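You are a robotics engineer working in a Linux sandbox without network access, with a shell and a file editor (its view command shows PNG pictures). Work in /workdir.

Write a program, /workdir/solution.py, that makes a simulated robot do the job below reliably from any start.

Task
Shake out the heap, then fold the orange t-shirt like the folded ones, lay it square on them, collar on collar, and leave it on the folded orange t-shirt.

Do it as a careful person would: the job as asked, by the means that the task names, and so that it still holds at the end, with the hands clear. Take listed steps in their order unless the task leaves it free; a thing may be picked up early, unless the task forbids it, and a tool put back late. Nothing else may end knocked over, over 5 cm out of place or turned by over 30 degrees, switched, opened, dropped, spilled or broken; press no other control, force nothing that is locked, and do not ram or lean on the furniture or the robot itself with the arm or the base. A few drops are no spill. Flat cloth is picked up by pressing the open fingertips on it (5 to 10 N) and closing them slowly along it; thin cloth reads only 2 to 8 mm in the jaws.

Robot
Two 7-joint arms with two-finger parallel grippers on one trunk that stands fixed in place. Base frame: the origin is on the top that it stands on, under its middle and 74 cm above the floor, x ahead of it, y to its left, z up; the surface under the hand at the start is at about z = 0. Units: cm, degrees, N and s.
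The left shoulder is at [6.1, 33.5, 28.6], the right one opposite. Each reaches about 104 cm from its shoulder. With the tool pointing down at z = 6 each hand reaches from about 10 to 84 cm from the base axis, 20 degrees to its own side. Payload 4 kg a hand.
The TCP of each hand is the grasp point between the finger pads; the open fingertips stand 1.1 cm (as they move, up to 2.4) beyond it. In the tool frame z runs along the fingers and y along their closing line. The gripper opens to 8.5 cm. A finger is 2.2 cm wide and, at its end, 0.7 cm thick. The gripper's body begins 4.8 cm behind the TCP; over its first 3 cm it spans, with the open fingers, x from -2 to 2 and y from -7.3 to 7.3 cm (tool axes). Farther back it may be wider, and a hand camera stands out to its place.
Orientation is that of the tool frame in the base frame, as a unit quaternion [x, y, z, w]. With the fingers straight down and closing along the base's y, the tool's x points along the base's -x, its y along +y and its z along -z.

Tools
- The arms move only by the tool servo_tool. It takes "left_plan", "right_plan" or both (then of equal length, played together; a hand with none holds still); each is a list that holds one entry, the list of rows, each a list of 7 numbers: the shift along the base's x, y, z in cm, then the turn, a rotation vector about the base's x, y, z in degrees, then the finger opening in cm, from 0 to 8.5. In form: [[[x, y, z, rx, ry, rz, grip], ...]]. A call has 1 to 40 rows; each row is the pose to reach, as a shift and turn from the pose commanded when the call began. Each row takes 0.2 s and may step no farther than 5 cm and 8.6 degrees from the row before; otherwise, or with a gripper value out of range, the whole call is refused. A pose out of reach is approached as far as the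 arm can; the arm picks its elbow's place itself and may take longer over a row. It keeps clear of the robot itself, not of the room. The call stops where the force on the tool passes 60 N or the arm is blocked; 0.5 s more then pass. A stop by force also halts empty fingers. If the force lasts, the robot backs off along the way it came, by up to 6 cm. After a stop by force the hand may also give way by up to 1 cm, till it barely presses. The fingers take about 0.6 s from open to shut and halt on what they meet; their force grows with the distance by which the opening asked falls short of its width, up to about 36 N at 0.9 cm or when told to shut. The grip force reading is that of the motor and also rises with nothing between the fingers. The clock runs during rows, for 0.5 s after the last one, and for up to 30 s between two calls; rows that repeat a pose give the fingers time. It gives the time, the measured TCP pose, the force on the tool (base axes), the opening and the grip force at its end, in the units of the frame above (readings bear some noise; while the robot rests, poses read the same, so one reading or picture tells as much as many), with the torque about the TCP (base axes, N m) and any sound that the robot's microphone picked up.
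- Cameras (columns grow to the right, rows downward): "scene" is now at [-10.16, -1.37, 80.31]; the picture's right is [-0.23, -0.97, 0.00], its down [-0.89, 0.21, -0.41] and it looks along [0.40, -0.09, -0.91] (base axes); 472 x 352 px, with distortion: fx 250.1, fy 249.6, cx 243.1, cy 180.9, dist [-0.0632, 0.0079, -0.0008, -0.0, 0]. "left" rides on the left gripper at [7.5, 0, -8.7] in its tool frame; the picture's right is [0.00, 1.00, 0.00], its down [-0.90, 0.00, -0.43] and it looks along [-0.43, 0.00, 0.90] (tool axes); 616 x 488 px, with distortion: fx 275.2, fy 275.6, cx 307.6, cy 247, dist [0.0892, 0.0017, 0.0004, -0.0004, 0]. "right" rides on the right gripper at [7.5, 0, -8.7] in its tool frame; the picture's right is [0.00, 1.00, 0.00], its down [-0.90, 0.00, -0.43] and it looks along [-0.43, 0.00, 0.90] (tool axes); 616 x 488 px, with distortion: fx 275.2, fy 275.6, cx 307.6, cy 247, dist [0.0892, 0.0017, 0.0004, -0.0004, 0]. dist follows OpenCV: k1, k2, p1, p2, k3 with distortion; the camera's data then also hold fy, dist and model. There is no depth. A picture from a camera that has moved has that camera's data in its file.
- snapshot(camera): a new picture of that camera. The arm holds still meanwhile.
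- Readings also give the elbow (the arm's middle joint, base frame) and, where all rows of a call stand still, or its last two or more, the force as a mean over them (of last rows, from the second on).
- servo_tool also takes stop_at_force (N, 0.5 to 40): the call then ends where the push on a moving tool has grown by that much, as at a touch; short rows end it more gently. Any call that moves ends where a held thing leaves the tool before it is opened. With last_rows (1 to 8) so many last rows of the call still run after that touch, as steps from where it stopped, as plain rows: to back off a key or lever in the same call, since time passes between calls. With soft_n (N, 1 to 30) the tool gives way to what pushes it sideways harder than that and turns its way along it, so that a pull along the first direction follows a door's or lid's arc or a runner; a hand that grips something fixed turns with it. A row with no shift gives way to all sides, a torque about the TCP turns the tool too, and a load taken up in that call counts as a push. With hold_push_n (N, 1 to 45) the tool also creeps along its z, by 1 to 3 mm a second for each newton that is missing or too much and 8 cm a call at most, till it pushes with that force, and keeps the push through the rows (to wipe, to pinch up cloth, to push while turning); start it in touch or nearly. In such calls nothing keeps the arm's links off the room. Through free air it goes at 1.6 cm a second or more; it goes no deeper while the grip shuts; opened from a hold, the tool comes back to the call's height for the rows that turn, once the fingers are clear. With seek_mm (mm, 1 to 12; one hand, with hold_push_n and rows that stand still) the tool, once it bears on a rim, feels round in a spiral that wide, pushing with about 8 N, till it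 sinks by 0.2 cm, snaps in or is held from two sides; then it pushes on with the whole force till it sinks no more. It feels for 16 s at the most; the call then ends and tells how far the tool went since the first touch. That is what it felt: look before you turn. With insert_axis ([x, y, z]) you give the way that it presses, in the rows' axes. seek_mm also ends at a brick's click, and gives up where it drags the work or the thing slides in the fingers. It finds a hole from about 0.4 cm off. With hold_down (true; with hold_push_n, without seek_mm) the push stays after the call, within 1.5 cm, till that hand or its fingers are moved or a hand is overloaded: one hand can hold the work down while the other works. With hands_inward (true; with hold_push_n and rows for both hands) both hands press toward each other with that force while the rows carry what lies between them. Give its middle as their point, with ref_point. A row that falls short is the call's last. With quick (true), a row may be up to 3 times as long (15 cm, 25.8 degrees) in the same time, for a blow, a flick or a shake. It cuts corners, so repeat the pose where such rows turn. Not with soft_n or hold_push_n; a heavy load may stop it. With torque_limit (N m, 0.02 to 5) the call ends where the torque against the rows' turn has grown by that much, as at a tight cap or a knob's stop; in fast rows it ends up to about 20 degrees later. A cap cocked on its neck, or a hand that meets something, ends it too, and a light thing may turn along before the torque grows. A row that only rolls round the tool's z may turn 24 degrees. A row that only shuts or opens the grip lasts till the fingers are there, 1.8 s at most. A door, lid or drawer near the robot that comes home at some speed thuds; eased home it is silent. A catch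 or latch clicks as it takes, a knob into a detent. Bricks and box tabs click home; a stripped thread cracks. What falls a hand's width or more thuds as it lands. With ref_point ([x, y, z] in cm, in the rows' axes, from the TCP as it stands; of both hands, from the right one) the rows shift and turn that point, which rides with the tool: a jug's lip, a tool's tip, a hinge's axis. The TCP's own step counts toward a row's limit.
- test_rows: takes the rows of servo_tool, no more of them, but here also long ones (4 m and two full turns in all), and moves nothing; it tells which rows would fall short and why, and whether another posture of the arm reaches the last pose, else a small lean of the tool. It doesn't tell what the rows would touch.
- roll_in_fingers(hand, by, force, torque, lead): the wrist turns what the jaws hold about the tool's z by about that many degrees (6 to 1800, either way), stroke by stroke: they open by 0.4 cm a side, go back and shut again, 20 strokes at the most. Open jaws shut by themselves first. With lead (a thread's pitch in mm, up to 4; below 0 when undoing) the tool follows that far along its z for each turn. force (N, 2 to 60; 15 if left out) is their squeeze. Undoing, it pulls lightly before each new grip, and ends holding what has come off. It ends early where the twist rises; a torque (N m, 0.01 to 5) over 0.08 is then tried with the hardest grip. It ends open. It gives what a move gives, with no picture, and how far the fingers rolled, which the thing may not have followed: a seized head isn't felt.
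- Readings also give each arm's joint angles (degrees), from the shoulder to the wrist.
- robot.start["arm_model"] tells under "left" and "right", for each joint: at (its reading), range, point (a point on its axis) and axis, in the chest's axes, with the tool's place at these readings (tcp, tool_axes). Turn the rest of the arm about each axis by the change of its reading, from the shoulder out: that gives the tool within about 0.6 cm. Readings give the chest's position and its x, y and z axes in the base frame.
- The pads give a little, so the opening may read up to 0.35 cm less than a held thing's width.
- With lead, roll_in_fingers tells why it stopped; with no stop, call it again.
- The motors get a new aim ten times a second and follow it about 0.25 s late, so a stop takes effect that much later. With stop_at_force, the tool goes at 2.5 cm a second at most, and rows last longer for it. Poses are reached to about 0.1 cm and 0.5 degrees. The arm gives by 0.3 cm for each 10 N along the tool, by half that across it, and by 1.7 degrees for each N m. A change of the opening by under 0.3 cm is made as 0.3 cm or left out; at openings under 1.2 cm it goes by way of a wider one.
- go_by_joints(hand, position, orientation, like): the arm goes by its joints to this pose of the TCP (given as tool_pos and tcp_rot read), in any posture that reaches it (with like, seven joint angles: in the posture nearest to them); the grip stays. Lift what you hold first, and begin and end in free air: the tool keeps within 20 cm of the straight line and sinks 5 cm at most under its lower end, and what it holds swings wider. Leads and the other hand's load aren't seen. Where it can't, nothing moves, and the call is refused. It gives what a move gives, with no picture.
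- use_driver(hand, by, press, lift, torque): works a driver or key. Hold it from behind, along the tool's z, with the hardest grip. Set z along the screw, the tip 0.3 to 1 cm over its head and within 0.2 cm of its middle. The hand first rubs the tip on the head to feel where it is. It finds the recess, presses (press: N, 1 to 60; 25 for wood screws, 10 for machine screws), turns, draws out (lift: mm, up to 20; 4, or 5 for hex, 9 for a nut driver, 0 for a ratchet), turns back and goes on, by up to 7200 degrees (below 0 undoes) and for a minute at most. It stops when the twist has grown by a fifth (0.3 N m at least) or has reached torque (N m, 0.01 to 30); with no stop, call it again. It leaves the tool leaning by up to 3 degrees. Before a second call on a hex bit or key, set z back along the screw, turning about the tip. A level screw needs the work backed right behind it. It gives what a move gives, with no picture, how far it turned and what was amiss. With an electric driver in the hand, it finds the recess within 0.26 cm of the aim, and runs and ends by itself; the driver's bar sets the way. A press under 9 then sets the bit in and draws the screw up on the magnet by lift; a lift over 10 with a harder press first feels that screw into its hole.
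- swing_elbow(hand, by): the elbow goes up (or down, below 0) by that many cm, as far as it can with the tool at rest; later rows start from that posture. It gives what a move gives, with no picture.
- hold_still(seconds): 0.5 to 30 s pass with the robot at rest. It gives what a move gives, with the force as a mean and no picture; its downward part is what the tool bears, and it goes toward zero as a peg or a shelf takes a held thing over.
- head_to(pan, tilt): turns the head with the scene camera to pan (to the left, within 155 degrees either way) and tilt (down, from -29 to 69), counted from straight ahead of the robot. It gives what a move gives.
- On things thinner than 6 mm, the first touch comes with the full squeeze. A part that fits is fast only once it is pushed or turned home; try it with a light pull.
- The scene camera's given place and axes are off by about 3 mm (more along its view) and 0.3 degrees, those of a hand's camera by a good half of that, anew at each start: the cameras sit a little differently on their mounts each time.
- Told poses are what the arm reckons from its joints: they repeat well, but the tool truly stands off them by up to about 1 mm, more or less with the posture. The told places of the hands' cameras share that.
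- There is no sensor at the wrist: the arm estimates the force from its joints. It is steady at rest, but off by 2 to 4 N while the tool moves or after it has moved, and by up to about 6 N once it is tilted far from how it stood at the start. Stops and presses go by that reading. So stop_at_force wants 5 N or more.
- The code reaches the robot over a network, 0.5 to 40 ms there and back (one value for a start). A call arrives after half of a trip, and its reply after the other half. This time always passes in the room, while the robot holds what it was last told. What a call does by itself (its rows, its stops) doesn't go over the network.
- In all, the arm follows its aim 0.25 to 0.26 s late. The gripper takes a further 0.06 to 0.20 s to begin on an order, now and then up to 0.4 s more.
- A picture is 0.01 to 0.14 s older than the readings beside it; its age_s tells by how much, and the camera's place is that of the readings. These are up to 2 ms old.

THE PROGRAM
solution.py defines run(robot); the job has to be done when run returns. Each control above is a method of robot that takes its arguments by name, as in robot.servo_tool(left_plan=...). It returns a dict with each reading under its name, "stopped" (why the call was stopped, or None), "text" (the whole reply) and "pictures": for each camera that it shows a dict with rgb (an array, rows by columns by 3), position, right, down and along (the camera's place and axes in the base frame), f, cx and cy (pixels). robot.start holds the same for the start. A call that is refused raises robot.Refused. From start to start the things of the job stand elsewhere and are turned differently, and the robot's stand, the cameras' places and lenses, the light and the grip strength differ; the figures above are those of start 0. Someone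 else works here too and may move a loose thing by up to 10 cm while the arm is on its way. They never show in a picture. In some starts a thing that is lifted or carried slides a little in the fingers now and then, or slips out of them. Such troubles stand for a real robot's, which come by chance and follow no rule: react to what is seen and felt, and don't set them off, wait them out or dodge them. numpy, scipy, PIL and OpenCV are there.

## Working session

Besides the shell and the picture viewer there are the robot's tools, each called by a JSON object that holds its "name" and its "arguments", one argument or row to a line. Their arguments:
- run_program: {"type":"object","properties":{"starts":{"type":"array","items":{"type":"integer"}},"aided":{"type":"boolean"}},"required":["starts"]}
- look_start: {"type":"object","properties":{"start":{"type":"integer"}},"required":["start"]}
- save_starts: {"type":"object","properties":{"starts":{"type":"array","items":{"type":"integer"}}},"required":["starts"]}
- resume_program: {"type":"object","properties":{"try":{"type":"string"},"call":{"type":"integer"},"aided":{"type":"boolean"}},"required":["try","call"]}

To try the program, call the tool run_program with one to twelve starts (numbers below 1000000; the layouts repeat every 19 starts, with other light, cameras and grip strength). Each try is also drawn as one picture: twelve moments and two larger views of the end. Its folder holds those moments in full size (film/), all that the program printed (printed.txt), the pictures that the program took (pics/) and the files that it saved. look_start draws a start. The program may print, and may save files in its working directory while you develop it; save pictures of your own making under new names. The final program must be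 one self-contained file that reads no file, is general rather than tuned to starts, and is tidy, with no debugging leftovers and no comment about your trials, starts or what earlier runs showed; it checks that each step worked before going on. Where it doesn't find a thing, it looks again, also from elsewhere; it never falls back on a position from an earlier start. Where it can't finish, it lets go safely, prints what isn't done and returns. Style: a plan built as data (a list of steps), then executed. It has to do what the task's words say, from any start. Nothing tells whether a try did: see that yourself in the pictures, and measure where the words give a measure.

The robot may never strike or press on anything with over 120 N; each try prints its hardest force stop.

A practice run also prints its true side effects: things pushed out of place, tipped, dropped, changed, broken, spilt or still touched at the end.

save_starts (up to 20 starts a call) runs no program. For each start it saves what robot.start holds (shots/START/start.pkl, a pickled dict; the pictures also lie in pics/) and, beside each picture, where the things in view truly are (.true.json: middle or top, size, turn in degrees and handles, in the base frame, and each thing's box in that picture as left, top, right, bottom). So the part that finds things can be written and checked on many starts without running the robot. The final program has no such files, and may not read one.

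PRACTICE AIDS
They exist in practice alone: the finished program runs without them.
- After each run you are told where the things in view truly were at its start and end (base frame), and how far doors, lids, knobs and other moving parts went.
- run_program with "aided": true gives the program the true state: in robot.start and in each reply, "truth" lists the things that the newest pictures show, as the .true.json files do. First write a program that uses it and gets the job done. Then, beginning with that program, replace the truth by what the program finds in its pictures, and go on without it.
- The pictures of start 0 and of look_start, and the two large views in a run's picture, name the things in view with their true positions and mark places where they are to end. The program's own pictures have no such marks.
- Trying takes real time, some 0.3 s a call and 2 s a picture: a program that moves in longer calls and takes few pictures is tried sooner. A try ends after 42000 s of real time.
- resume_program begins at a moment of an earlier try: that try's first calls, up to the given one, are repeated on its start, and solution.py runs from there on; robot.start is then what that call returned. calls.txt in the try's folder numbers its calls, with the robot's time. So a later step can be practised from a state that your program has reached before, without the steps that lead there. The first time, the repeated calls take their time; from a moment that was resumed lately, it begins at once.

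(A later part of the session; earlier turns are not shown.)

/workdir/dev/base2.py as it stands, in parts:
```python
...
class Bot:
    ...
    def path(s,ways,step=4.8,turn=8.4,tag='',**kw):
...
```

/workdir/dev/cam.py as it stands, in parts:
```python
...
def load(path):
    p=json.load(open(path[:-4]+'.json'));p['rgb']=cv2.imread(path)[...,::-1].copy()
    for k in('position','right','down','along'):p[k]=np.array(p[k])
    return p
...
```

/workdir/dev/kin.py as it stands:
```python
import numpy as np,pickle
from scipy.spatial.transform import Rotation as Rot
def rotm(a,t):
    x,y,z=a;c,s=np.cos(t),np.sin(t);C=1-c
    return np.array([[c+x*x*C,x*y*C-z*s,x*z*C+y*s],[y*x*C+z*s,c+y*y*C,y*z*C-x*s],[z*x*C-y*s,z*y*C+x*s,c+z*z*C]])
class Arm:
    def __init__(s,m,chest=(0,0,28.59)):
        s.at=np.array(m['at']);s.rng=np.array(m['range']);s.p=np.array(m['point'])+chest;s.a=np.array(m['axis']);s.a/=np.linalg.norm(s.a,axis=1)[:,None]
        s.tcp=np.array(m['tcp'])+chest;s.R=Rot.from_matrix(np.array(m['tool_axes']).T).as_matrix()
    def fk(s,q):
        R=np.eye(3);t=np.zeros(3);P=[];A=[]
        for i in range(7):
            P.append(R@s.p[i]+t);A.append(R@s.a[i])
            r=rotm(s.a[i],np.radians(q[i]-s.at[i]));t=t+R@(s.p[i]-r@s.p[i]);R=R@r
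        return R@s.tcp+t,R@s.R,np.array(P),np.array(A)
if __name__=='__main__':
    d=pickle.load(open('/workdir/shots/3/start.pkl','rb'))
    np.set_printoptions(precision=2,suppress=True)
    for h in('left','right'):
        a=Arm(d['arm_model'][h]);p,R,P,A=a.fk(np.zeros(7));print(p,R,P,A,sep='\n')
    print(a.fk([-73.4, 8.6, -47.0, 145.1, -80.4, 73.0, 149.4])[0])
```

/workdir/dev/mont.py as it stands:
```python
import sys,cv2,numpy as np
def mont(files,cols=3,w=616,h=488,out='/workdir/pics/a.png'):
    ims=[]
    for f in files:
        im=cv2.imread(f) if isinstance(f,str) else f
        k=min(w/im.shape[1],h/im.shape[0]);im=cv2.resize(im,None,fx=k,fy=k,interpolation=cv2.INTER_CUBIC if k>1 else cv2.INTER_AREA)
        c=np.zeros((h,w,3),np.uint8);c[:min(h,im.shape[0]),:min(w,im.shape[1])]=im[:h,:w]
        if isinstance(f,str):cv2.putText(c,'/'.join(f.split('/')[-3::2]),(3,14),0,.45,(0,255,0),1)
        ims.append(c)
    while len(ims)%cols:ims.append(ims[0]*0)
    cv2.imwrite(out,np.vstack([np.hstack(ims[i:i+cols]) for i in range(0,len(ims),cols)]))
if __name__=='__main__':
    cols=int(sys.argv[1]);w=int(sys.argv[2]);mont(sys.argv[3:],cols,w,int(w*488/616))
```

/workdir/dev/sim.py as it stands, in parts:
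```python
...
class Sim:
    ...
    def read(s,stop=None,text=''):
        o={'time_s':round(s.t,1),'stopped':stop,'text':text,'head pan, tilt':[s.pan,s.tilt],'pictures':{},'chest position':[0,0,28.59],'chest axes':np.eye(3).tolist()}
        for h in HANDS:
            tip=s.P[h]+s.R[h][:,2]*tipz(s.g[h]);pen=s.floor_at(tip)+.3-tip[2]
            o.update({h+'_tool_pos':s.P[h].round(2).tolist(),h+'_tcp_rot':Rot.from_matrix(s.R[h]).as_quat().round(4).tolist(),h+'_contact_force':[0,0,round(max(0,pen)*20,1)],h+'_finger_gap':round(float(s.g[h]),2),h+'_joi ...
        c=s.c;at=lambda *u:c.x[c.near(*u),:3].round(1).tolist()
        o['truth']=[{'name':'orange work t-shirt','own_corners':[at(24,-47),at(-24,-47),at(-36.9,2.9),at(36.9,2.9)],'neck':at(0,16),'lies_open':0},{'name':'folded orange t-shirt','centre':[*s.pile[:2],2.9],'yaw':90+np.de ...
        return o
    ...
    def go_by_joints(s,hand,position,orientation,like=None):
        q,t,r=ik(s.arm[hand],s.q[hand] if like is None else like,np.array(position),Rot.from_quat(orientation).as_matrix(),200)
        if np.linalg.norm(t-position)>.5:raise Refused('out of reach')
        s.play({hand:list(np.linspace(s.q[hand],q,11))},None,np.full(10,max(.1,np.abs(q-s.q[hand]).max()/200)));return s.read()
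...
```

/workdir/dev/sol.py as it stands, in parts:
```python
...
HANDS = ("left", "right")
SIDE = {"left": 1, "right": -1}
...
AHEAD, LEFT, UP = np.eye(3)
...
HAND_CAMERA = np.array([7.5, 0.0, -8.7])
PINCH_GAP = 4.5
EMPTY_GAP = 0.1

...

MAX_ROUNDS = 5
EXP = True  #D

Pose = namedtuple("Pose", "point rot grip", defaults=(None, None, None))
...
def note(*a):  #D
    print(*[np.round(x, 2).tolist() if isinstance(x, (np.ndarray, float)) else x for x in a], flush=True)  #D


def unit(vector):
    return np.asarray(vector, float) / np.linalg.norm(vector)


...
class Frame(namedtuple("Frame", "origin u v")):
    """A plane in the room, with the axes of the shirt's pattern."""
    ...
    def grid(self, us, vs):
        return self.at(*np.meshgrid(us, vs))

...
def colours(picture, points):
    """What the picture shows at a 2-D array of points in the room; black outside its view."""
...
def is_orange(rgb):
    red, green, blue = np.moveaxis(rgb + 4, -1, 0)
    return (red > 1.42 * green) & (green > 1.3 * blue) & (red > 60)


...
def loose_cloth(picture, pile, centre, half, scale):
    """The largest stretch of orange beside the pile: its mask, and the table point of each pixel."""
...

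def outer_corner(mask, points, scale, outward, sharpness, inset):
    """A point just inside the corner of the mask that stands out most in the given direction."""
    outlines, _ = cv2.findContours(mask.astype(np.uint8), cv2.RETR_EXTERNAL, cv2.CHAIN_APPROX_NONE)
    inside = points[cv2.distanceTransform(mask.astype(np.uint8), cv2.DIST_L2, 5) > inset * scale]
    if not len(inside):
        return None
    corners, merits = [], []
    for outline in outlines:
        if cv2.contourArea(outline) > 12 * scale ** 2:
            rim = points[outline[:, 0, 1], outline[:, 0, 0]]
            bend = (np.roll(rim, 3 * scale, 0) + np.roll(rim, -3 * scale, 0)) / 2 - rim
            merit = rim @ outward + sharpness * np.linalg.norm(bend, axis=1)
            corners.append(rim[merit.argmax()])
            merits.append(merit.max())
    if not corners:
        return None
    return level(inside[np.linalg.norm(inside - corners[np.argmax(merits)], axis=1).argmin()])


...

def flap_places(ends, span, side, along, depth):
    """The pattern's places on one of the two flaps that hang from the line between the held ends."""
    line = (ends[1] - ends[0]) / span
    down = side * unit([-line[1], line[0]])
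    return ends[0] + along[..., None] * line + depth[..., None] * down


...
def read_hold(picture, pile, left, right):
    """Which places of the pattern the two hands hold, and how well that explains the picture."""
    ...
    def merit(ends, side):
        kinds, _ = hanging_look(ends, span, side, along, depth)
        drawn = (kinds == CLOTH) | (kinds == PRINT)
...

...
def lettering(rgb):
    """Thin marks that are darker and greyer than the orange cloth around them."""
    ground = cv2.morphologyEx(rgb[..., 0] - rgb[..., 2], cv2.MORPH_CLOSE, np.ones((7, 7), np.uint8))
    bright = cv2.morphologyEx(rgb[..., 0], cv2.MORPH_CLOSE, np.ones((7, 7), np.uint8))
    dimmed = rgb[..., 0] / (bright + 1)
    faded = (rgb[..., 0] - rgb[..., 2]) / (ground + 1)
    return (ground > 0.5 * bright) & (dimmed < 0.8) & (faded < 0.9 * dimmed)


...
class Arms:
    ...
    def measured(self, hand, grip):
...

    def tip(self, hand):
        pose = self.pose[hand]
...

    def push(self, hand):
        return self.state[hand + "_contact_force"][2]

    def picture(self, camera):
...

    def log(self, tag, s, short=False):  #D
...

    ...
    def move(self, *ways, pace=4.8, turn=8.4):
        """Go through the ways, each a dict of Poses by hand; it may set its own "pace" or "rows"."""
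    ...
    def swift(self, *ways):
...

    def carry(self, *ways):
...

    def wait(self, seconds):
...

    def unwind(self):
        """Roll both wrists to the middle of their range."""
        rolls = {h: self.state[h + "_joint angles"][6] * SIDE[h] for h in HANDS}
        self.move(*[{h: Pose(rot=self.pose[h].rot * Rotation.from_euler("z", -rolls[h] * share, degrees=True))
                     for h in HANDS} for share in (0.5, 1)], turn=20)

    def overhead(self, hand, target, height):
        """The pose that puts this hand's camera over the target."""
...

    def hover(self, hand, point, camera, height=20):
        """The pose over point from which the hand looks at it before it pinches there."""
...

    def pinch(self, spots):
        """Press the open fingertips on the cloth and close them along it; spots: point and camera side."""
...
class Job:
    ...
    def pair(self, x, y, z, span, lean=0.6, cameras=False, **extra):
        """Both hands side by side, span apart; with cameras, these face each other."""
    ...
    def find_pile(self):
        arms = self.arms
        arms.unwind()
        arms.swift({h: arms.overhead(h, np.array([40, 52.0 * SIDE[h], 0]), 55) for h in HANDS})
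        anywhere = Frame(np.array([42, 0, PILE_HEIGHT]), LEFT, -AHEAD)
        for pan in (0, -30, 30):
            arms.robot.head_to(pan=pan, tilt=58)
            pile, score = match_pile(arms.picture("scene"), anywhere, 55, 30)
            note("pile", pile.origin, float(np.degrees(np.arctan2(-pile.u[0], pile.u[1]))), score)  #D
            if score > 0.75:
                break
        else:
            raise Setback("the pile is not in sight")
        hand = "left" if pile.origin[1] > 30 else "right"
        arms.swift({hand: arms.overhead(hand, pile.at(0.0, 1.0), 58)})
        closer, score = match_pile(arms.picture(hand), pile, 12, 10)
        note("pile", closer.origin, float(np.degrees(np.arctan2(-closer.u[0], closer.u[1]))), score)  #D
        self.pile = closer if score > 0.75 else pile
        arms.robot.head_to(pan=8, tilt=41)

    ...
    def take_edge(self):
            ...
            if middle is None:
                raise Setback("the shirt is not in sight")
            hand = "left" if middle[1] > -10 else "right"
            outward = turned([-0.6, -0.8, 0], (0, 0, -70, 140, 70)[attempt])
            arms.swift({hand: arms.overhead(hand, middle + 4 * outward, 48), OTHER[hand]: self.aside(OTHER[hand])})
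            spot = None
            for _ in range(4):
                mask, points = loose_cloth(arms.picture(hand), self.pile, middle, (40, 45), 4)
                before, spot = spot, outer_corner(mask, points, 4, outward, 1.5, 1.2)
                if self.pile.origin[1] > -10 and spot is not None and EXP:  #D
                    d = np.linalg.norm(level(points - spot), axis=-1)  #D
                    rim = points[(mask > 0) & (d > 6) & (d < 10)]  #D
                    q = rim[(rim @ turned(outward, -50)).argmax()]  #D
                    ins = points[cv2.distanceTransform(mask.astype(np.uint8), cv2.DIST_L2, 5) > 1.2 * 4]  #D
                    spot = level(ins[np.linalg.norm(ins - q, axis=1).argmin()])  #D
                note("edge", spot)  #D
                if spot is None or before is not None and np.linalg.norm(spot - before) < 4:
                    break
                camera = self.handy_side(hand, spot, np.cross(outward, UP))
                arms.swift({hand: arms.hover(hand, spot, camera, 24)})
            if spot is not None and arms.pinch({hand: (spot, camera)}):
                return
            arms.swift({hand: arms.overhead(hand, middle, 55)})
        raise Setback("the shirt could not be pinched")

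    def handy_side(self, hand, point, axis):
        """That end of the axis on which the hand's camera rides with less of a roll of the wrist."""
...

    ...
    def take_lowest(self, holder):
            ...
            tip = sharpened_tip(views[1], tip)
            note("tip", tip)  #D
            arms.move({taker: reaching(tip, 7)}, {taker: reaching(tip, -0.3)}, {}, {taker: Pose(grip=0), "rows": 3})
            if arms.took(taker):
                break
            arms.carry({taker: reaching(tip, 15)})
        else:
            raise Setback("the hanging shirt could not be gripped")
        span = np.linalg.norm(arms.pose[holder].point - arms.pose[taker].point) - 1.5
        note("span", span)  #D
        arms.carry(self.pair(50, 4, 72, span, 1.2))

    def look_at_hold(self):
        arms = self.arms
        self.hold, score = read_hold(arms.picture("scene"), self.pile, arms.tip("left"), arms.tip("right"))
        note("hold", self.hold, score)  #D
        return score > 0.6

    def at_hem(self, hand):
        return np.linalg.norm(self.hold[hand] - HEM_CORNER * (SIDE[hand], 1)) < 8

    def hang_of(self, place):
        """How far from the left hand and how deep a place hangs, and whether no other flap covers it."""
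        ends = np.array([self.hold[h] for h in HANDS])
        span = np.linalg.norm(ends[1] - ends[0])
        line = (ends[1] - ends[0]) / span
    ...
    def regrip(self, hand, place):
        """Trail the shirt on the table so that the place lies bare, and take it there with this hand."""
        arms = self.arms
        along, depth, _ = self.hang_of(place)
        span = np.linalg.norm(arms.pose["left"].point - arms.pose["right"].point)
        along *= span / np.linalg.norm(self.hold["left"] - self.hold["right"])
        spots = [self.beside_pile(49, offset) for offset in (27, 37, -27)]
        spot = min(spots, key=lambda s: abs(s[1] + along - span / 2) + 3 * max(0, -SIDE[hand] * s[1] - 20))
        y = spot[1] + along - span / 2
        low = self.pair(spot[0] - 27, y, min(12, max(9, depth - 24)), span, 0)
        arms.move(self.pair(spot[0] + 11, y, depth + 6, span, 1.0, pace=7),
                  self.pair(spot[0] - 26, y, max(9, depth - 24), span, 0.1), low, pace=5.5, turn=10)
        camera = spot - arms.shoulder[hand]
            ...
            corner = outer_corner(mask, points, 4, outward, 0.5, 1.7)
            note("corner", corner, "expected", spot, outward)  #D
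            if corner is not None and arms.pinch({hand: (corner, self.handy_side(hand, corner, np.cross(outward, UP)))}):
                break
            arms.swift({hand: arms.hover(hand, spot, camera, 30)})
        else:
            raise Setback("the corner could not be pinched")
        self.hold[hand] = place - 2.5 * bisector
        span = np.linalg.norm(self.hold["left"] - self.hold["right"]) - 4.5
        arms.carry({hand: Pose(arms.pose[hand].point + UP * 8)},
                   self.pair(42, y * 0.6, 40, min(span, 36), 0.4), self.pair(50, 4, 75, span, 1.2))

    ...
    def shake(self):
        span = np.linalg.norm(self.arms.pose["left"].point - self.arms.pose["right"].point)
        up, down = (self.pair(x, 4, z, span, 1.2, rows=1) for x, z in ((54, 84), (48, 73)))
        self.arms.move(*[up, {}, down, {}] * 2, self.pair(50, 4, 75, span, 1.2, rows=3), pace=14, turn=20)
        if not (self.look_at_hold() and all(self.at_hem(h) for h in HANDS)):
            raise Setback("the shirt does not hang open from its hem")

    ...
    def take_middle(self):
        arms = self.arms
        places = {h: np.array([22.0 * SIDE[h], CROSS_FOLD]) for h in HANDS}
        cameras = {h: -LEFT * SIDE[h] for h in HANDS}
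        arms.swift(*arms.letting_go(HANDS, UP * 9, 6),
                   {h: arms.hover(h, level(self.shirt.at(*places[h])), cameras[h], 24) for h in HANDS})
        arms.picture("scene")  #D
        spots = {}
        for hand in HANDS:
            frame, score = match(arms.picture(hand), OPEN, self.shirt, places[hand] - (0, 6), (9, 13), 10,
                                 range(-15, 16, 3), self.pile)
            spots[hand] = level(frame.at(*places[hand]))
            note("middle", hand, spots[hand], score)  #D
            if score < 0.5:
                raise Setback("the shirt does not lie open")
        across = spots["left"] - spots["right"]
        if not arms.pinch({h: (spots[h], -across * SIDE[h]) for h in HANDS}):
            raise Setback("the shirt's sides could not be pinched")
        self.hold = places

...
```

View /workdir/pics/a.png

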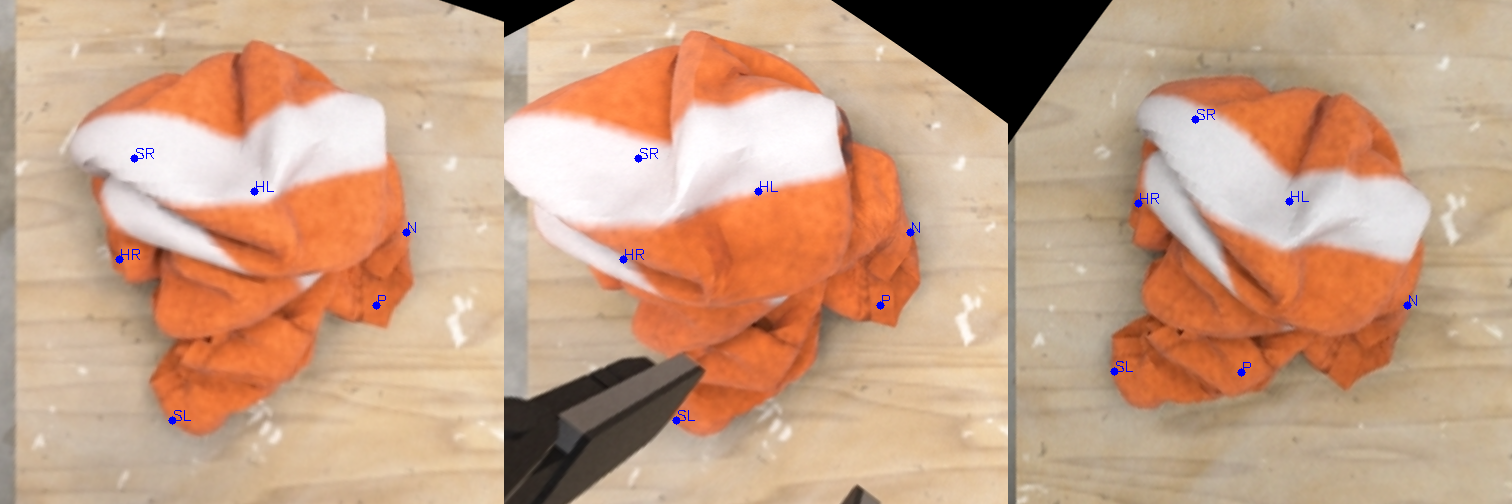

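```bash
cd /workdir
sed -n 1,205p dev/sim.py; cat dev/go.py dev/two.sh
```

```text
"""local stand-in for the robot and the cloth"""
import sys,os,pickle,json,time,numpy as np,cv2
sys.path.insert(0,'/workdir/dev')
from scipy.spatial.transform import Rotation as Rot,Slerp
from kin import Arm
from fake import ik
from cloth import *
import cam
HANDS=('left','right')
def tipz(g):return float(np.interp(g,[0,2,4,6,8.5],[2.4,2.33,2.14,1.8,1.1]))
def un(v):return v/np.linalg.norm(v)
def texture():
    s=8;T=np.zeros((2,72*s,80*s,3),np.uint8);T[:]=(238,112,38)
    r=lambda v:int((22-v)*s)
    for k in(0,1):
        for a,b in((-17,-22),(-28,-33.5)):T[k,r(a):r(b)]=(205,205,205)
    t=np.zeros((30,190),np.uint8);cv2.putText(t,'SITE CREW',(2,26),0,1.1,255,4);t=cv2.resize(t,(int(20.5*s),4*s))
    T[1,r(2):r(2)+4*s,int(29.75*s):int(29.75*s)+t.shape[1]][t>127]=(75,50,45)
    for d in(7.5,9.5):cv2.ellipse(T[1],(40*s,r(19)),(int(d*s),int((d+1)*s)),0,0,180,(200,88,28),2)
    return T
TEX=texture()
def tube(a,b,r,n=10,k=6):
    d=un(b-a);e=un(np.cross(d,[.3,.5,.81]));f=np.cross(d,e);t=np.arange(n)*2*np.pi/n;ring=np.outer(np.cos(t),e)+np.outer(np.sin(t),f)
    L=[(a-d*r,0.01),(a-d*r*.7,.7*r)]+[(a+(b-a)*i/k,r) for i in range(k+1)]+[(b+d*r*.7,.7*r),(b+d*r,.01)]
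    V=np.vstack([c+ring*q for c,q in L]);T=[]
    for i in range(len(L)-1):
        for j in range(n):p,q=i*n+j,i*n+(j+1)%n;T+=[(p,q,p+n),(q,q+n,p+n)]
    return V,np.array(T,np.int64)
def normals(V,T):
    N=np.zeros_like(V);n=np.cross(V[T[:,1]]-V[T[:,0]],V[T[:,2]]-V[T[:,0]])
    for k in range(3):np.add.at(N,T[:,k],n)
    return N/(np.linalg.norm(N,axis=1)[:,None]+1e-9)
class Refused(Exception):pass
class Sim:
    Refused=Refused
    def __init__(s,start=0,seed=0,out=None,heap=True,first=(12,17),**kw):
        s.first=first
        s.rs=np.random.RandomState(seed);s.dropped={};s.e0={};s.out=out;s.no=start%19
        d=pickle.load(open(f'/workdir/shots/{s.no}/start.pkl','rb'));s.d0=d
        tr=json.load(open(f'/workdir/shots/{s.no}/pics/000_scene.true.json'))['things']
        for c in HANDS:tr+=json.load(open(f'/workdir/shots/{s.no}/pics/000_{c}.true.json'))['things']
        f=[t for t in tr if t['name'].startswith('folded') and t['centre'][2]>2][0]
        s.pile=np.array(f['centre'][:2]+[0.]);s.pyaw=np.radians(f['yaw']-90)
        hp=[t for t in tr if 'work' in t['name']];s.heap0=np.array(hp[0]['centre']) if hp else s.pile+[0,63,0]
        s.arm={h:Arm(d['arm_model'][h]) for h in HANDS};s.q={h:np.array(d['arm_model'][h]['at']) for h in HANDS}
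        s.P={};s.R={}
        for h in HANDS:s.P[h],s.R[h]=s.arm[h].fk(s.q[h])[:2]
        s.g={h:8.5 for h in HANDS};s.gc=dict(s.g);s.held={h:None for h in HANDS};s.pan,s.tilt=d['head pan, tilt'];s.t=0;s.active=0;s.film=[];s.tf=0;s.npic=0;s.calls=0;s.notes=[];s.layers=9
        s.c=Cloth(**kw)
        a=s.pyaw*.4;s.tax=np.array([np.cos(a),np.sin(a),0]);s.tay=np.array([-np.sin(a),np.cos(a),0])
        s.tc=s.pile+s.tax*(24-40)+s.tay*(np.linalg.norm((s.heap0-s.pile)[:2])+15-67.5)
        s.boxes();s.asleep=0
        if heap=='odd':s.make_heap()
        elif heap:s.real_heap()
        s.start=s.read();s.start['pictures']={c:s.picture(c) for c in('scene','left','right')};s.start['arm_model']=d['arm_model']
    def boxes(s):
        s.pax=np.array([np.cos(s.pyaw),np.sin(s.pyaw),0]);s.pay=np.array([-s.pax[1],s.pax[0],0])
        s.c.BX=p4([s.tc+[0,0,-3],[40,67.5,3],s.tax,s.pile+s.pax*1.2+[0,0,1],[16.2,13.2,2.2],s.pax])
    def make_heap(s):
        c=s.c;k=s.rs.randint(4);fn=f'/tmp/heap{k}.npy'
        if not os.path.exists(fn):
            rs=np.random.RandomState(k);i=c.near(*[(0,-12),(3,-16),(-4,-8),(8,-20)][k]);c.x[:,:3]=np.c_[c.U-c.U[i],60+rs.rand(c.n)*.1];c.w[i]=0;BX=c.BX;c.BX=p4([[0,0,-3],[99,99,3],[1,0,0]]);dm=c.damp;c.damp=4
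            for _ in range(200):c.step()
            c.tv[i,2]=-40
            for _ in range(120):c.step()
            c.w[i]=1
            for _ in range(80):c.step()
            c.BX=BX;c.damp=dm;np.save(fn,c.x)
        x=np.load(fn);x[:,:2]-=x[:,:2].mean(0);x[:,:3]=Rot.from_euler('z',s.rs.uniform(0,6.28)).apply(x[:,:3]);x[:,:2]+=s.heap0[:2];c.x[:]=x;c.v[:]=0;s.asleep=99
    def real_heap(s):
        c=s.c;k=s.rs.randint(2);fn=f'/tmp/rheap{k}_{s.first[0]}.npy';j=c.near(*s.first)
        if not os.path.exists(fn):
            s.make_heap();BX=c.BX;c.BX=p4([[0,0,-3],[299,299,3],[1,0,0]]);dm=c.damp;c.damp=4;m=c.x[:,:2].mean(0)
            d=un(c.x[j,:2]-m);c.w[j]=0
            for goal,n in((np.r_[c.x[j,:2],14],60),(np.r_[m+d*22,6],80),(np.r_[m+d*25,.4],40)):
                c.tv[j,:3]=(goal-c.x[j,:3])/(n*.01)
                for _ in range(n):c.step()
            c.w[j]=1
            for _ in range(60):c.step()
            c.BX=BX;c.damp=dm;np.save(fn,c.x)
        x=np.load(fn);x[:,:2]-=x[:,:2].mean(0);x[:,:3]=Rot.from_euler('z',np.arctan2(-.8,-.6)-np.arctan2(x[j,1],x[j,0])+s.rs.uniform(-.3,.3)).apply(x[:,:3]);x[:,:2]+=s.heap0[:2]+[4,5];c.x[:]=x;c.v[:]=0;s.asleep=99
    # ---- physics
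    def caps(s,h):
        p,R,g=s.P[h],s.R[h],s.g[h];L=lambda x,y,z:p+R@[x,y,z];t=tipz(g)
        o=[(L(x,k*(g/2+.45),t-.5),L(x,k*(g/2+.7),-4),.5) for k in(1,-1) for x in(-.6,.6)]
        o+=[(L(0,k*(g/2+1),-4),L(0,k*3,-9),1.6) for k in(1,-1)]
        return o+[(L(0,0,-9),L(0,0,-27),4.2),(L(7.5,-3,-10),L(7.5,3,-10),1.5)]
    def links(s,h):
        P=s.arm[h].fk(s.q[h])[2];b=P[0].copy();b[2]=2
        return[(b,P[1],4.6),(P[1],P[3],4.6),(P[3],P[5],4.0)]
    def floor_at(s,p):
        d=p-s.pile-s.pax*1.2
        if abs(d@s.pax)<16.8 and abs(d@s.pay)<13.8:return 3.7
        return 0.
    def grip(s,h,dt):
        c=s.c;g0=s.g[h];H=s.held[h];R=s.R[h];p=s.P[h]
        lo=0 if H is None else .25
        g=g0+np.clip(max(s.gc[h],lo)-g0,-14*dt,14*dt);s.g[h]=g
        if g>g0+1e-9 and H is not None and g>1.0:c.w[H['i']]=1;s.held[h]=H=None
        if g<g0-1e-9 and H is None and s.t>s.dropped.get(h,-9)+2 and s.gc[h]<2.6 and g0>.5:
            q=(c.x[:,:3]-p)@R;t=tipz(g0);tip=p+R[:,2]*t;low=tip[2]-abs(R[2,1])*g0/2;press=low<s.floor_at(tip)+1.0
            m=(abs(q[:,0])<1.35)&(abs(q[:,1])<g0/2+.4)&(q[:,2]>-3)&(q[:,2]<(t+1.8 if press else t))&(c.w>0)
            if m.any():
                H=s.held[h]={'i':np.where(m)[0],'q':q[m],'g':g0,'press':press and q[m][:,2].min()>t-2.5};c.w[m]=0
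                s.notes.append(f"{s.t:.1f} {h} grips {m.sum()} at "+str(sorted({tuple((np.round(u/4)*4).astype(int).tolist()) for u in c.U[m]})))
        if H is not None:
            q=H['q'].copy();k=max(g,.9)/H['g'] if H['g']>.9 else 1
            if H['press']:q[:,2]+=tipz(g)-tipz(H['g'])-np.maximum(0,H['g']/2-abs(q[:,1]))*np.sqrt(max(0,1-k*k))*.9
            q[:,1]*=k;c.tv[H['i'],:3]=(q@R.T+p-c.x[H['i'],:3])/dt
    def tick(s,dt=.01):
        c=s.c;s.t+=dt
        for h in HANDS:s.grip(h,dt)
        near=any(s.held[h] is not None or np.abs(c.x[:,:3]-s.P[h]).max(1).min()<7 for h in HANDS)
        s.asleep=0 if near or (s.asleep<30 and np.abs(c.v).max()>12) else s.asleep+1
        if s.asleep<30:
            CP=[]
            for h in HANDS:
                k=s.caps(h)
                if s.held[h] is not None or s.P[h][2]<s.floor_at(s.P[h])+3.5:k=k[4:]
                CP+=[(a,b,(r+.35,0,0)) for a,b,r in k+s.lk[h]]
            CP+=[((-1,0,0),(-14,0,80),(3,0,0))]
            c.CP=p4(np.array(CP).reshape(-1,3));c.step(dt);s.active+=dt
        if s.out and s.t>=s.tf and s.asleep<30:s.tf=s.t+s.every;s.film.append(s.view())
    every=1.0
    def play(s,traj,grips,dur):
        """traj[h]: joints at row ends"""
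        s.lk={h:s.links(h) for h in HANDS};T=np.r_[0,np.cumsum(dur)];F={};t=np.arange(0,T[-1]+.5,.01);stop=None
        for h in traj:
            k=[s.arm[h].fk(q)[:2] for q in traj[h]];ts=np.clip(t[:,None]-np.linspace(.15,.35,5),0,T[-1])
            P=np.array([a for a,_ in k]);Q=Rot.from_matrix([b for _,b in k]);tt=ts.mean(1).clip(0,T[-1])
            F[h]=(np.stack([np.interp(ts,T,P[:,j]).mean(1) for j in range(3)],1),Slerp(T,Q)(tt).as_matrix(),np.stack([np.interp(tt,T,np.array(traj[h])[:,j]) for j in range(7)],1))
        for i,ti in enumerate(t):
            for h in traj:
                s.P[h],s.R[h],s.q[h]=F[h][0][i].copy(),F[h][1][i],F[h][2][i]
                tip=s.P[h]+s.R[h][:,2]*tipz(s.g[h]);pen=s.floor_at(tip)-tip[2]+abs(s.R[h][2,1])*s.g[h]/2
                if pen>1.2 and not any('deep' in n for n in s.notes[-2:]):s.notes.append(f'{s.t:.1f} {h} too deep {pen:.1f}')
                if grips and ti>.12:s.gc[h]=grips[h][min(len(dur)-1,np.searchsorted(T,ti-.12)-1)]
            if i%10==0:s.lk={h:s.links(h) for h in HANDS};s.clash()
            s.tick()
            if all(s.held[h] is not None for h in HANDS) and i%5==0:
                a,b=(s.held[h]['i'] for h in HANDS);c=s.c
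                e=(np.linalg.norm(c.x[a,None,:3]-c.x[None,b,:3],axis=2)-np.linalg.norm(c.U[a,None]-c.U[None,b],axis=2)).max()
                key=(id(a),id(b));s.e0.setdefault(key,(e,a,b))
                if e>max(3.5,s.e0[key][0]+2.5):h=HANDS[s.rs.randint(2)];s.drop(h);stop=f'stopped in row 1 ({h} hand): the held thing left the tool';s.notes.append(f'{s.t:.1f} torn out of {h}')
            if s.slip and s.t>s.slip[0]:
                hs=[h for h in HANDS if s.held[h] is not None and s.P[h][2]>12]
                if hs:s.slip.pop(0);s.drop(hs[0]);stop=f'stopped in row 1 ({hs[0]} hand): the held thing left the tool';s.notes.append(f'{s.t:.1f} slipped')
            if stop:
                for _ in range(50):s.tick()
                break
        return stop
    slip=None
    def drop(s,h):s.dropped[h]=s.t;s.c.w[s.held[h]['i']]=1;s.held[h]=None
    def clash(s):
        A={h:s.lk[h]+s.caps(h)[4:] for h in HANDS};pts=lambda k:(np.vstack([np.linspace(a,b,9) for a,b,r in k]),np.repeat([r for a,b,r in k],9))
        (a,ra),(b,rb)=pts(A['left']),pts(A['right']);d=(np.linalg.norm(a[:,None]-b[None],axis=2)-ra[:,None]-rb[None]).min()
        if d<1 and not any('clash' in n for n in s.notes[-2:]):s.notes.append(f'{s.t:.1f} arms clash {d:.1f}')
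        for h in HANDS:
            a,r=pts(A[h][1:]);z=(a[:,2]-r).min()
            if z<0 and not any('table' in n for n in s.notes[-2:]):s.notes.append(f'{s.t:.1f} {h} hits table {z:.1f}')
    # ---- interface
    def read(s,stop=None,text=''):
        o={'time_s':round(s.t,1),'stopped':stop,'text':text,'head pan, tilt':[s.pan,s.tilt],'pictures':{},'chest position':[0,0,28.59],'chest axes':np.eye(3).tolist()}
        for h in HANDS:
            tip=s.P[h]+s.R[h][:,2]*tipz(s.g[h]);pen=s.floor_at(tip)+.3-tip[2]
            o.update({h+'_tool_pos':s.P[h].round(2).tolist(),h+'_tcp_rot':Rot.from_matrix(s.R[h]).as_quat().round(4).tolist(),h+'_contact_force':[0,0,round(max(0,pen)*20,1)],h+'_finger_gap':round(float(s.g[h]),2),h+'_joint angles':s.q[h].round(1).tolist(),h+'_elbow':s.arm[h].fk(s.q[h])[2][3].round(1).tolist()})
        c=s.c;at=lambda *u:c.x[c.near(*u),:3].round(1).tolist()
        o['truth']=[{'name':'orange work t-shirt','own_corners':[at(24,-47),at(-24,-47),at(-36.9,2.9),at(36.9,2.9)],'neck':at(0,16),'lies_open':0},{'name':'folded orange t-shirt','centre':[*s.pile[:2],2.9],'yaw':90+np.degrees(s.pyaw)}]
        return o
    def rows(s,kw,check=True):
        traj={};grips={};short={}
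        for h in HANDS:
            if kw.get(h+'_plan') is None:continue
            rows=np.array(kw[h+'_plan'][0],float);k=3 if kw.get('quick') else 1
            if check:
                r=np.vstack([np.zeros(7),rows]);Q=Rot.from_rotvec(r[:,3:6],degrees=True)
                if len(rows)>40 or np.linalg.norm(np.diff(r[:,:3],axis=0),axis=1).max()>5*k+1e-6 or np.degrees((Q[1:]*Q[:-1].inv()).magnitude()).max()>8.6*k+1e-6 or rows[:,6].min()<0 or rows[:,6].max()>8.5:raise Refused('bad rows')
            q=s.q[h];traj[h]=[q];grips[h]=rows[:,6]
            for i,row in enumerate(rows):
                p=s.P[h]+row[:3];R=Rot.from_rotvec(row[3:6],degrees=True).as_matrix()@s.R[h];q,t,r=ik(s.arm[h],q,p,R);traj[h].append(q)
                e=np.linalg.norm(t-p)+Rot.from_matrix(R@r.T).magnitude()*10
                if e>.5:short.setdefault(h,[]).append((i+1,round(float(e),1),q.round().astype(int).tolist()))
        return traj,grips,short
    def servo_tool(s,**kw):
        traj,grips,short=s.rows(kw);n=len(next(iter(grips.values())));s.calls+=1
        for h in short:s.notes.append(f'{s.t:.1f} {h} short {max(short[h],key=lambda r:r[1])}')
        dur=np.max([np.abs(np.diff(traj[h],axis=0)).max(1)/70 for h in traj]+[np.full(n,.2)],axis=0)
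        return s.read(s.play(traj,grips,dur))
    def test_rows(s,**kw):
        short=s.rows(kw,False)[2];o=s.read(text='every row is in reach' if not short else 'would fall short '+str(short))
        for h in short:o[h+' hand would fall short']=short[h]
        return o
    def go_by_joints(s,hand,position,orientation,like=None):
        q,t,r=ik(s.arm[hand],s.q[hand] if like is None else like,np.array(position),Rot.from_quat(orientation).as_matrix(),200)
        if np.linalg.norm(t-position)>.5:raise Refused('out of reach')
        s.play({hand:list(np.linspace(s.q[hand],q,11))},None,np.full(10,max(.1,np.abs(q-s.q[hand]).max()/200)));return s.read()
    def wait(s,t):
        s.lk={h:s.links(h) for h in HANDS}
        for _ in range(int(t*100)):s.tick()
    def hold_still(s,seconds):s.wait(seconds);return s.read()
    def head_to(s,pan,tilt):
        if not(-29<=tilt<=69):raise Refused('tilt')
        s.pan,s.tilt=pan,tilt;s.wait(1.3);return s.read()
    def snapshot(s,camera):
        o=s.read();p=o['pictures'][camera]=s.picture(camera);s.wait(.05)
"""python3 dev/go.py START SEED [heap file]: run dev/sol.py on the local stand-in"""
import sys,os,shutil;sys.path.insert(0,'/workdir/dev')
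from sim import *
import sol
st,seed=int(sys.argv[1]),int(sys.argv[2]);kw=eval('dict('+(sys.argv[3] if len(sys.argv)>3 else '')+')');slip=kw.pop('slip',None)
out=f'/tmp/go{st}_{seed}';shutil.rmtree(out,True);os.makedirs(out)
s=Sim(st,seed,out=out,**kw);s.slip=slip
try:sol.run(s)
finally:
    print(f'RESULT {s.score()} t {s.t:.0f} active {s.active:.0f}',*[n[:150] for n in s.notes],sep='\n')
    s.sheet(out+'/sheet.png',cols=8,extra=[s.topview(2400)[100:420]],n=32);im=cv2.imread(out+'/sheet.png');cv2.imwrite(out+'/sheet.png',cv2.resize(im,None,fx=.7,fy=.7,interpolation=cv2.INTER_AREA))
#!/bin/bash
# two.sh "8 0" "4 1": run two local tries at once
i=0; for a in "$@"; do i=$((i+1)); timeout 550 python3 /workdir/dev/go.py $a > /tmp/o$i.txt 2>&1 & done; wait
for k in $(seq $i); do echo "--- $k"; grep -v '^   [lr] \|snap\| rows $\| rows  $\|^TEST\|^push' /tmp/o$k.txt | cut -c1-170 | tail -${N:-60}; done
```

```bash
cd /workdir; sed -n 1,22p dev/fake.py; python3 dev/mont.py 2 700 runs/009_start8/pics/041_scene.png runs/006_start3/pics/029_scene.png
```

```text
"""kinematics-only stand-in, to check reach before a real run"""
import sys,pickle,numpy as np,re
sys.path.insert(0,'/workdir/dev')
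from kin import *
def ik(arm,q,p,R,iters=30):
    q=np.array(q,float)
    t,r,P,A=arm.fk(q);J=np.vstack([np.cross(A,t-P).T,A.T*25]);n=np.linalg.svd(J)[2][-1]
    g=-np.array([0,0,q[2]*.06,0,0,0,0])-np.sign(q)*np.maximum(0,abs(q)-(arm.rng[:,1]-30))*.3*np.array([1,1,1,0,1,1,1])
    q=np.clip(q+n*np.clip(n@g,-4,4),arm.rng[:,0],arm.rng[:,1])
    for it in range(iters):
        t,r,P,A=arm.fk(q)
        e=np.r_[p-t,Rot.from_matrix(R@r.T).as_rotvec()*25]
        if np.linalg.norm(e)<.02:break
        J=np.vstack([np.cross(A,t-P).T,A.T*25])
        w=np.ones(7)
        for k in range(3):
            Jw=J*w;d=np.degrees(w*(Jw.T@np.linalg.solve(Jw@Jw.T+np.eye(6)*1.0,e)))
            d*=min(1,10/np.abs(d).max())
            bad=((q+d<arm.rng[:,0])|(q+d>arm.rng[:,1]))&(w>0)&((np.abs(q-arm.rng[:,0])<1e-6)|(np.abs(q-arm.rng[:,1])<1e-6))
            if not bad.any():break
            w[bad]=0
        q=np.clip(q+d,arm.rng[:,0],arm.rng[:,1])
```

View /workdir/pics/a.png

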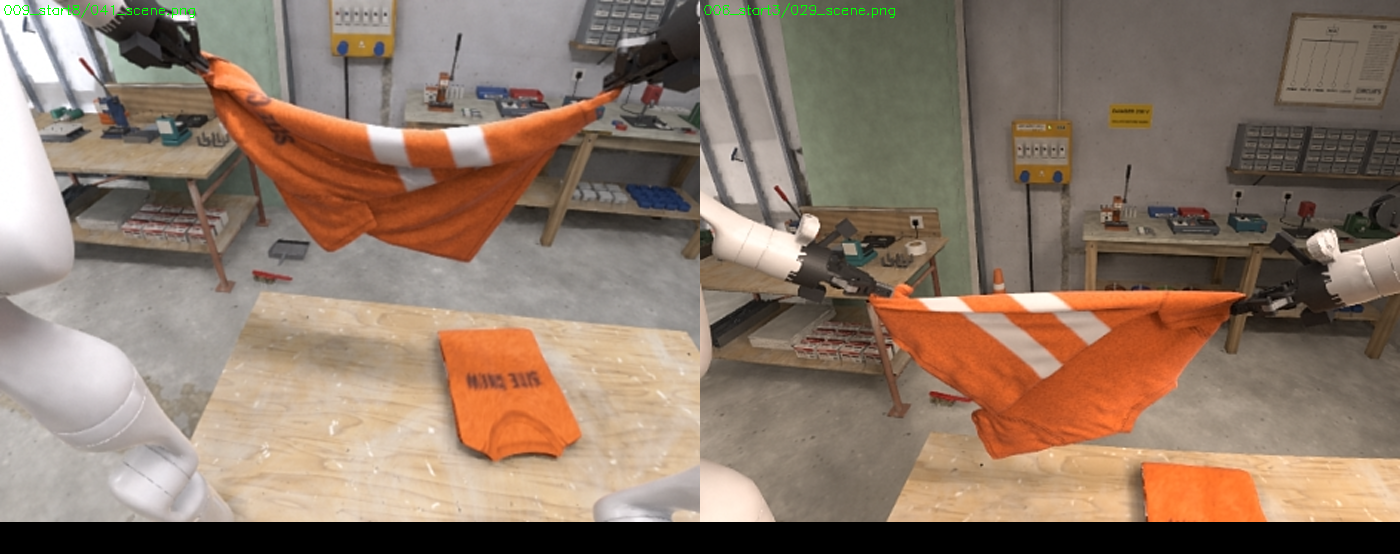

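```bash
cd /workdir; python3 - <<'E'
import re
s=open('dev/fake.py').read()
s=s.replace("g=-np.array([0,0,q[2]*.06,0,0,0,0])-np.sign(q)*np.maximum(0,abs(q)-(arm.rng[:,1]-30))*.3","g=-np.sign(q)*np.maximum(0,abs(q)-(arm.rng[:,1]-20))*.2")
open('dev/fake.py','w').write(s)
s=open('dev/sim.py').read()
s=s.replace("        o=s.read();p=o['pictures'][camera]=s.picture(camera);s.wait(.05)","        o={'pictures':{},'text':'','stopped':None,'truth':s.read()['truth']};p=o['pictures'][camera]=s.picture(camera);s.wait(.05)")
open('dev/sim.py','w').write(s)

s=open('dev/sol.py').read()
s=s.replace('''def flap_places(''','''def ridge_sag(picture, left, right):
    """How far the top of the cloth between the hands sags in the middle."""
    span = np.linalg.norm(right - left)
    shares, depths = np.linspace(0.2, 0.8, 25), np.arange(-6, 30, 0.25)
    seen = is_orange(colours(picture, Frame(left, unit(right - left), -UP).grid(shares * span, depths)))
    solid = cv2.erode(seen.astype(np.uint8), np.ones((5, 1), np.uint8)) > 0
    tops = np.where(solid.any(0), depths[solid.argmax(0)] - 0.5, depths[-1])
    return float(np.percentile(tops / (4 * shares * (1 - shares)), 35))


def flap_places(''',1)
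s=s.replace('''    def unwind(self):
        """Roll both wrists to the middle of their range."""
        rolls = {h: self.state[h + "_joint angles"][6] * SIDE[h] for h in HANDS}
        self.move(*[{h: Pose(rot=self.pose[h].rot * Rotation.from_euler("z", -rolls[h] * share, degrees=True))
                     for h in HANDS} for share in (0.5, 1)], turn=20)
''','''    def unwind(self, hand, pose):
        """Take the empty hand to the pose with all its joints near the middle of their ranges."""
        try:
            self.state = self.robot.go_by_joints(hand=hand, position=pose.point.tolist(),
                                                 orientation=pose.rot.as_quat().tolist(), like=EASY_POSTURE)
            self.log("joints", self.state)  #D
            self.pose[hand] = self.measured(hand, self.pose[hand].grip)
        except self.robot.Refused as refusal:
            print("REFUSED", refusal)  #D
            self.swift({hand: pose})
''')
s=s.replace('''PINCH_GAP = 4.5
''','''EASY_POSTURE = [0, 0, 0, 90, 0, 90, 0]
PINCH_GAP = 4.5
''',1)
s=s.replace('''        arms.unwind()
        arms.swift({h: arms.overhead(h, np.array([40, 52.0 * SIDE[h], 0]), 55) for h in HANDS})
''','''        for hand in HANDS:
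            arms.unwind(hand, arms.overhead(hand, np.array([44, 48.0 * SIDE[hand], 0]), 55))
''')
s=s.replace("faded = (rgb[..., 0] - rgb[..., 2]) / (ground + 1)","faded = (rgb[..., 0] - rgb[..., 2]) / np.maximum(ground, 1)")
open('dev/sol.py','w').write(s)
E
cat > /tmp/v.py <<'E'
import sys;sys.path.insert(0,'/workdir/dev')
import numpy as np,cv2,cam,sol
pile=sol.Frame(np.array([45,-28,3.7]),sol.LEFT,-sol.AHEAD)
p=cam.load('runs/009_start8/pics/041_scene.png');print(sol.ridge_sag(p,np.array([50.7,34.9,71.4]),np.array([50.7,-27,71.4])))
p=cam.load('runs/006_start3/pics/029_scene.png');print(sol.ridge_sag(p,np.array([48.5,39.2,54.4]),np.array([48.5,-26,54.4])))
E
python3 /tmp/v.py
```

```text
9.308469308469308
-1.8491666666666668
```

```bash
cd /workdir; python3 - <<'E'
s=open('dev/sol.py').read()
s=s.replace('''def outer_corner(mask, points, scale, outward, sharpness, inset):
    """A point just inside the corner of the mask that stands out most in the given direction."""''','''def outer_corner(mask, points, scale, outward, sharpness, inset, past=0.0):
    """A point just inside the corner that stands out most in the given direction, or so far past it."""''')
s=s.replace("corners.append(rim[merit.argmax()])","corners.append(rim[(merit.argmax() + round(past * scale)) % len(rim)])")
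a=s.index("                before, spot = spot, outer_corner(mask, points, 4, outward, 1.5, 1.2)")
b=s.index("            if spot is not None and arms.pinch({hand: (spot, camera)}):")
s=s[:a]+'''                before = spot
                corner, spot, beyond = (outer_corner(mask, points, 4, outward, 1.5, 1.2, past) for past in (0, 2.4, 4))
                note("edge", corner, spot, beyond)  #D
                if spot is None:
                    break
                camera = self.handy_side(hand, spot, np.cross(beyond - corner + 0.01 * LEFT, UP))
                if before is not None and np.linalg.norm(spot - before) < 4:
                    break
                arms.swift({hand: arms.hover(hand, spot, camera, 24)})
'''+s[b:]
s=s.replace('EXP = True  #D\n','')
s=s.replace('''    def look_at_hold(self):
        arms = self.arms
        self.hold, score = read_hold(arms.picture("scene"), self.pile, arms.tip("left"), arms.tip("right"))
''','''    def look_at_hold(self):
        """Draw the shirt taut between the hands and read from its look where they hold it."""
        arms = self.arms
        for tries_left in (3, 2, 1, 0):
            picture = arms.picture("scene")
            sag, span = ridge_sag(picture, arms.tip("left"), arms.tip("right")), arms.span()
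            note("sag", sag, span)  #D
            if sag < 3 or not tries_left:
                break
            slack = 8 * (sag + 1.5) ** 2 / (3 * span)
            arms.move(self.pair(*SHOW, span + min(0.8 * slack, 5), 1.2, rows=2), {})
        self.hold, score = read_hold(picture, self.pile, arms.tip("left"), arms.tip("right"))
''')
s=s.replace('''    def push(self, hand):''','''    def span(self):
        return np.linalg.norm(self.pose["left"].point - self.pose["right"].point)

    def push(self, hand):''')
s=s.replace('''MAX_ROUNDS = 5
''','''SHOW = (50, 4, 73)                       # where the hands hold the shirt up before the head
MAX_ROUNDS = 5
''')
s=s.replace('''        span = np.linalg.norm(arms.pose[holder].point - arms.pose[taker].point) - 1.5
        note("span", span)  #D
        arms.carry(self.pair(50, 4, 72, span, 1.2))''','''        arms.carry(self.pair(*SHOW, arms.span() - 1, 1.2), {})''')
s=s.replace('self.pair(50, 4, 75, span, 1.2))','self.pair(*SHOW, span, 1.2), {})').replace('self.pair(50, 4, 75, span, 1.2, rows=3)','self.pair(*SHOW, span, 1.2, rows=3)')
s=s.replace('span = np.linalg.norm(arms.pose["left"].point - arms.pose["right"].point)','span = arms.span()').replace('span = np.linalg.norm(self.arms.pose["left"].point - self.arms.pose["right"].point)','span = self.arms.span()')
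s=s.replace('''span = np.linalg.norm(self.hold["left"] - self.hold["right"]) - 4.5''','''span = 0.9 * np.linalg.norm(self.hold["left"] - self.hold["right"]) - 2''')
open('dev/sol.py','w').write(s)
E
cat > /tmp/v.py <<'E'
import sys;sys.path.insert(0,'/workdir/dev')
import numpy as np,cv2,cam,sol
for f,c,pl in(('runs/009_start8/pics/017_left.png',(35,28,0),(45,-28)),('runs/009_start8/pics/020_left.png',(35,28,0),(45,-28)),('runs/009_start4/pics/017_left.png',(27,67,0),(43,9))):
    pile=sol.Frame(np.array([*pl,3.7]),sol.LEFT,-sol.AHEAD)
    m,pts=sol.loose_cloth(cam.load(f),pile,np.array(c,float),(40,45),4)
    print([sol.outer_corner(m,pts,4,np.array([-.6,-.8,0]),1.5,1.2,p) for p in(0,2.4,4,-2.4)])
E
python3 /tmp/v.py; dev/two.sh "8 0" "4 1"
```

```text
[array([31.25, 19.5 ,  0.  ]), array([31.5 , 21.25,  0.  ]), array([32.  , 22.75,  0.  ]), array([33.25, 18.  ,  0.  ])]
[array([31.25, 19.25,  0.  ]), array([31.5 , 20.75,  0.  ]), array([31.75, 21.75,  0.  ]), array([33.25, 17.75,  0.  ])]
[array([20., 59.,  0.]), array([18.75, 61.25,  0.  ]), array([18.75, 61.25,  0.  ]), array([22.25, 58.25,  0.  ])]
--- 1
== find the pile
[0s sim 8.4] joints  
[1s sim 16.2] joints  
pile [44.88, -27.75, 3.7] 10.0 0.94
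pile [45.41, -27.91, 3.7] 10.0 0.98
== take the shirt by its edge
edge [31.98, 17.47, 0.0] [30.73, 19.47, 0.0] [30.73, 20.47, 0.0]
edge [31.98, 17.47, 0.0] [30.73, 19.47, 0.0] [30.73, 20.47, 0.0]
== take it by both hem corners
tip [44.75, 9.21, 27.2]
tip [41.84, 11.28, 27.2]
tip [41.51, 11.26, 26.65]
sag 6.6 66.05
sag 4.31 68.16
[31s sim 39.5] 3 rows stopped in row 1 (left hand): the held thing left the tool 
not done: take it by both hem corners the shirt slipped out of the fingers
RESULT along -3.3..8.8 (+-18.2) across -23.3..-1.6 (+-13.8) top 72.7 neck 1.0,-12.6,5.1 t 40 active 16
24.3 left grips 13 at [(8, 12), (8, 16), (12, 12), (12, 16), (16, 12), (16, 16)]
33.1 right grips 5 at [(-24, -44), (-20, -48), (-20, -44), (-16, -48)]
39.0 torn out of left
--- 2
== find the pile
[0s sim 7.4] joints  
[1s sim 14.3] joints  
pile [43.25, 8.94, 3.7] -2.8 0.93
pile [43.75, 8.91, 3.7] -2.8 0.96
== take the shirt by its edge
edge [28.13, 53.41, 0.0] [26.13, 54.91, 0.0] [25.63, 55.66, 0.0]
edge [28.13, 53.41, 0.0] [26.13, 54.91, 0.0] [25.63, 55.66, 0.0]
== take it by both hem corners
tip [42.02, 37.39, 27.9]
tip [39.93, 37.69, 29.3]
tip [39.93, 37.69, 28.6]
sag 3.42 64.06
sag 2.89 64.87
ink 0.29 patch 65.56 side -1 True
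hold {'left': array([ 9.5, 18.5]), 'right': array([ -9.75, -49.25])} 0.74
not done: take it by both hem corners unknown hold
RESULT along 5.1..11.1 (+-18.2) across -38.1..28.1 (+-13.8) top 74.1 neck 8.0,25.4,65.7 t 38 active 15
23.5 left grips 11 at [(8, 12), (8, 16), (12, 12), (12, 16), (16, 16)]
32.2 right grips 4 at [(-12, -48), (-8, -48), (-8, -44)]
```

```bash
cd /workdir; grep -n "T \[" /tmp/o2.txt | tail -8 | cut -c1-160; ls /tmp/go4_1/*.png; python3 dev/mont.py 4 400 $(ls /tmp/go4_1/0*.png | tail -6 | head -5) 
```

```text
22:[2s sim ] snap left  T [[32.8, 68.9, 0.2], [31.4, 79.1, 0.2], [33.9, 78.2, 0.2], [31.5, 72.0, 0.2]] [33.8, 58.3, 0.2] 0
27:[3s sim ] snap left  T [[32.8, 68.9, 0.2], [31.4, 79.1, 0.2], [33.9, 78.2, 0.2], [31.5, 72.0, 0.2]] [33.8, 58.3, 0.2] 0
40:[17s sim ] snap right  T [[39.6, 38.9, 34.5], [41.2, 44.1, 30.1], [42.2, 32.1, 49.2], [41.4, 30.7, 72.5]] [45.0, 34.5, 89.0] 0
41:[17s sim ] snap scene  T [[39.5, 39.1, 34.5], [41.0, 44.2, 30.0], [42.3, 32.2, 49.2], [41.5, 30.7, 72.5]] [45.0, 34.5, 89.0] 0
46:[19s sim ] snap right  T [[42.6, 37.0, 34.5], [41.2, 43.6, 30.0], [43.4, 31.1, 49.2], [41.2, 30.3, 72.6]] [45.0, 34.3, 89.0] 0
47:[20s sim ] snap scene  T [[42.5, 37.1, 34.5], [41.1, 43.8, 30.0], [43.3, 31.3, 49.2], [41.2, 30.3, 72.6]] [45.0, 34.3, 89.0] 0
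56:[27s sim ] snap scene  T [[49.8, -15.8, 47.0], [48.6, -27.7, 62.3], [50.5, 11.8, 32.1], [55.2, 25.5, 52.1]] [52.6, 33.5, 65.8] 0
61:[28s sim ] snap scene  T [[50.2, -15.7, 47.3], [49.1, -27.9, 62.2], [50.1, 11.7, 32.5], [54.9, 26.0, 52.1]] [52.3, 34.1, 65.7] 0
/tmp/go4_1/001_scene.png
/tmp/go4_1/002_right.png
/tmp/go4_1/003_left.png
/tmp/go4_1/004_right.png
/tmp/go4_1/005_scene.png
/tmp/go4_1/006_left.png
/tmp/go4_1/007_left.png
/tmp/go4_1/008_right.png
/tmp/go4_1/009_scene.png
/tmp/go4_1/010_right.png
/tmp/go4_1/011_scene.png
/tmp/go4_1/012_scene.png
/tmp/go4_1/013_scene.png
/tmp/go4_1/sheet.png
```

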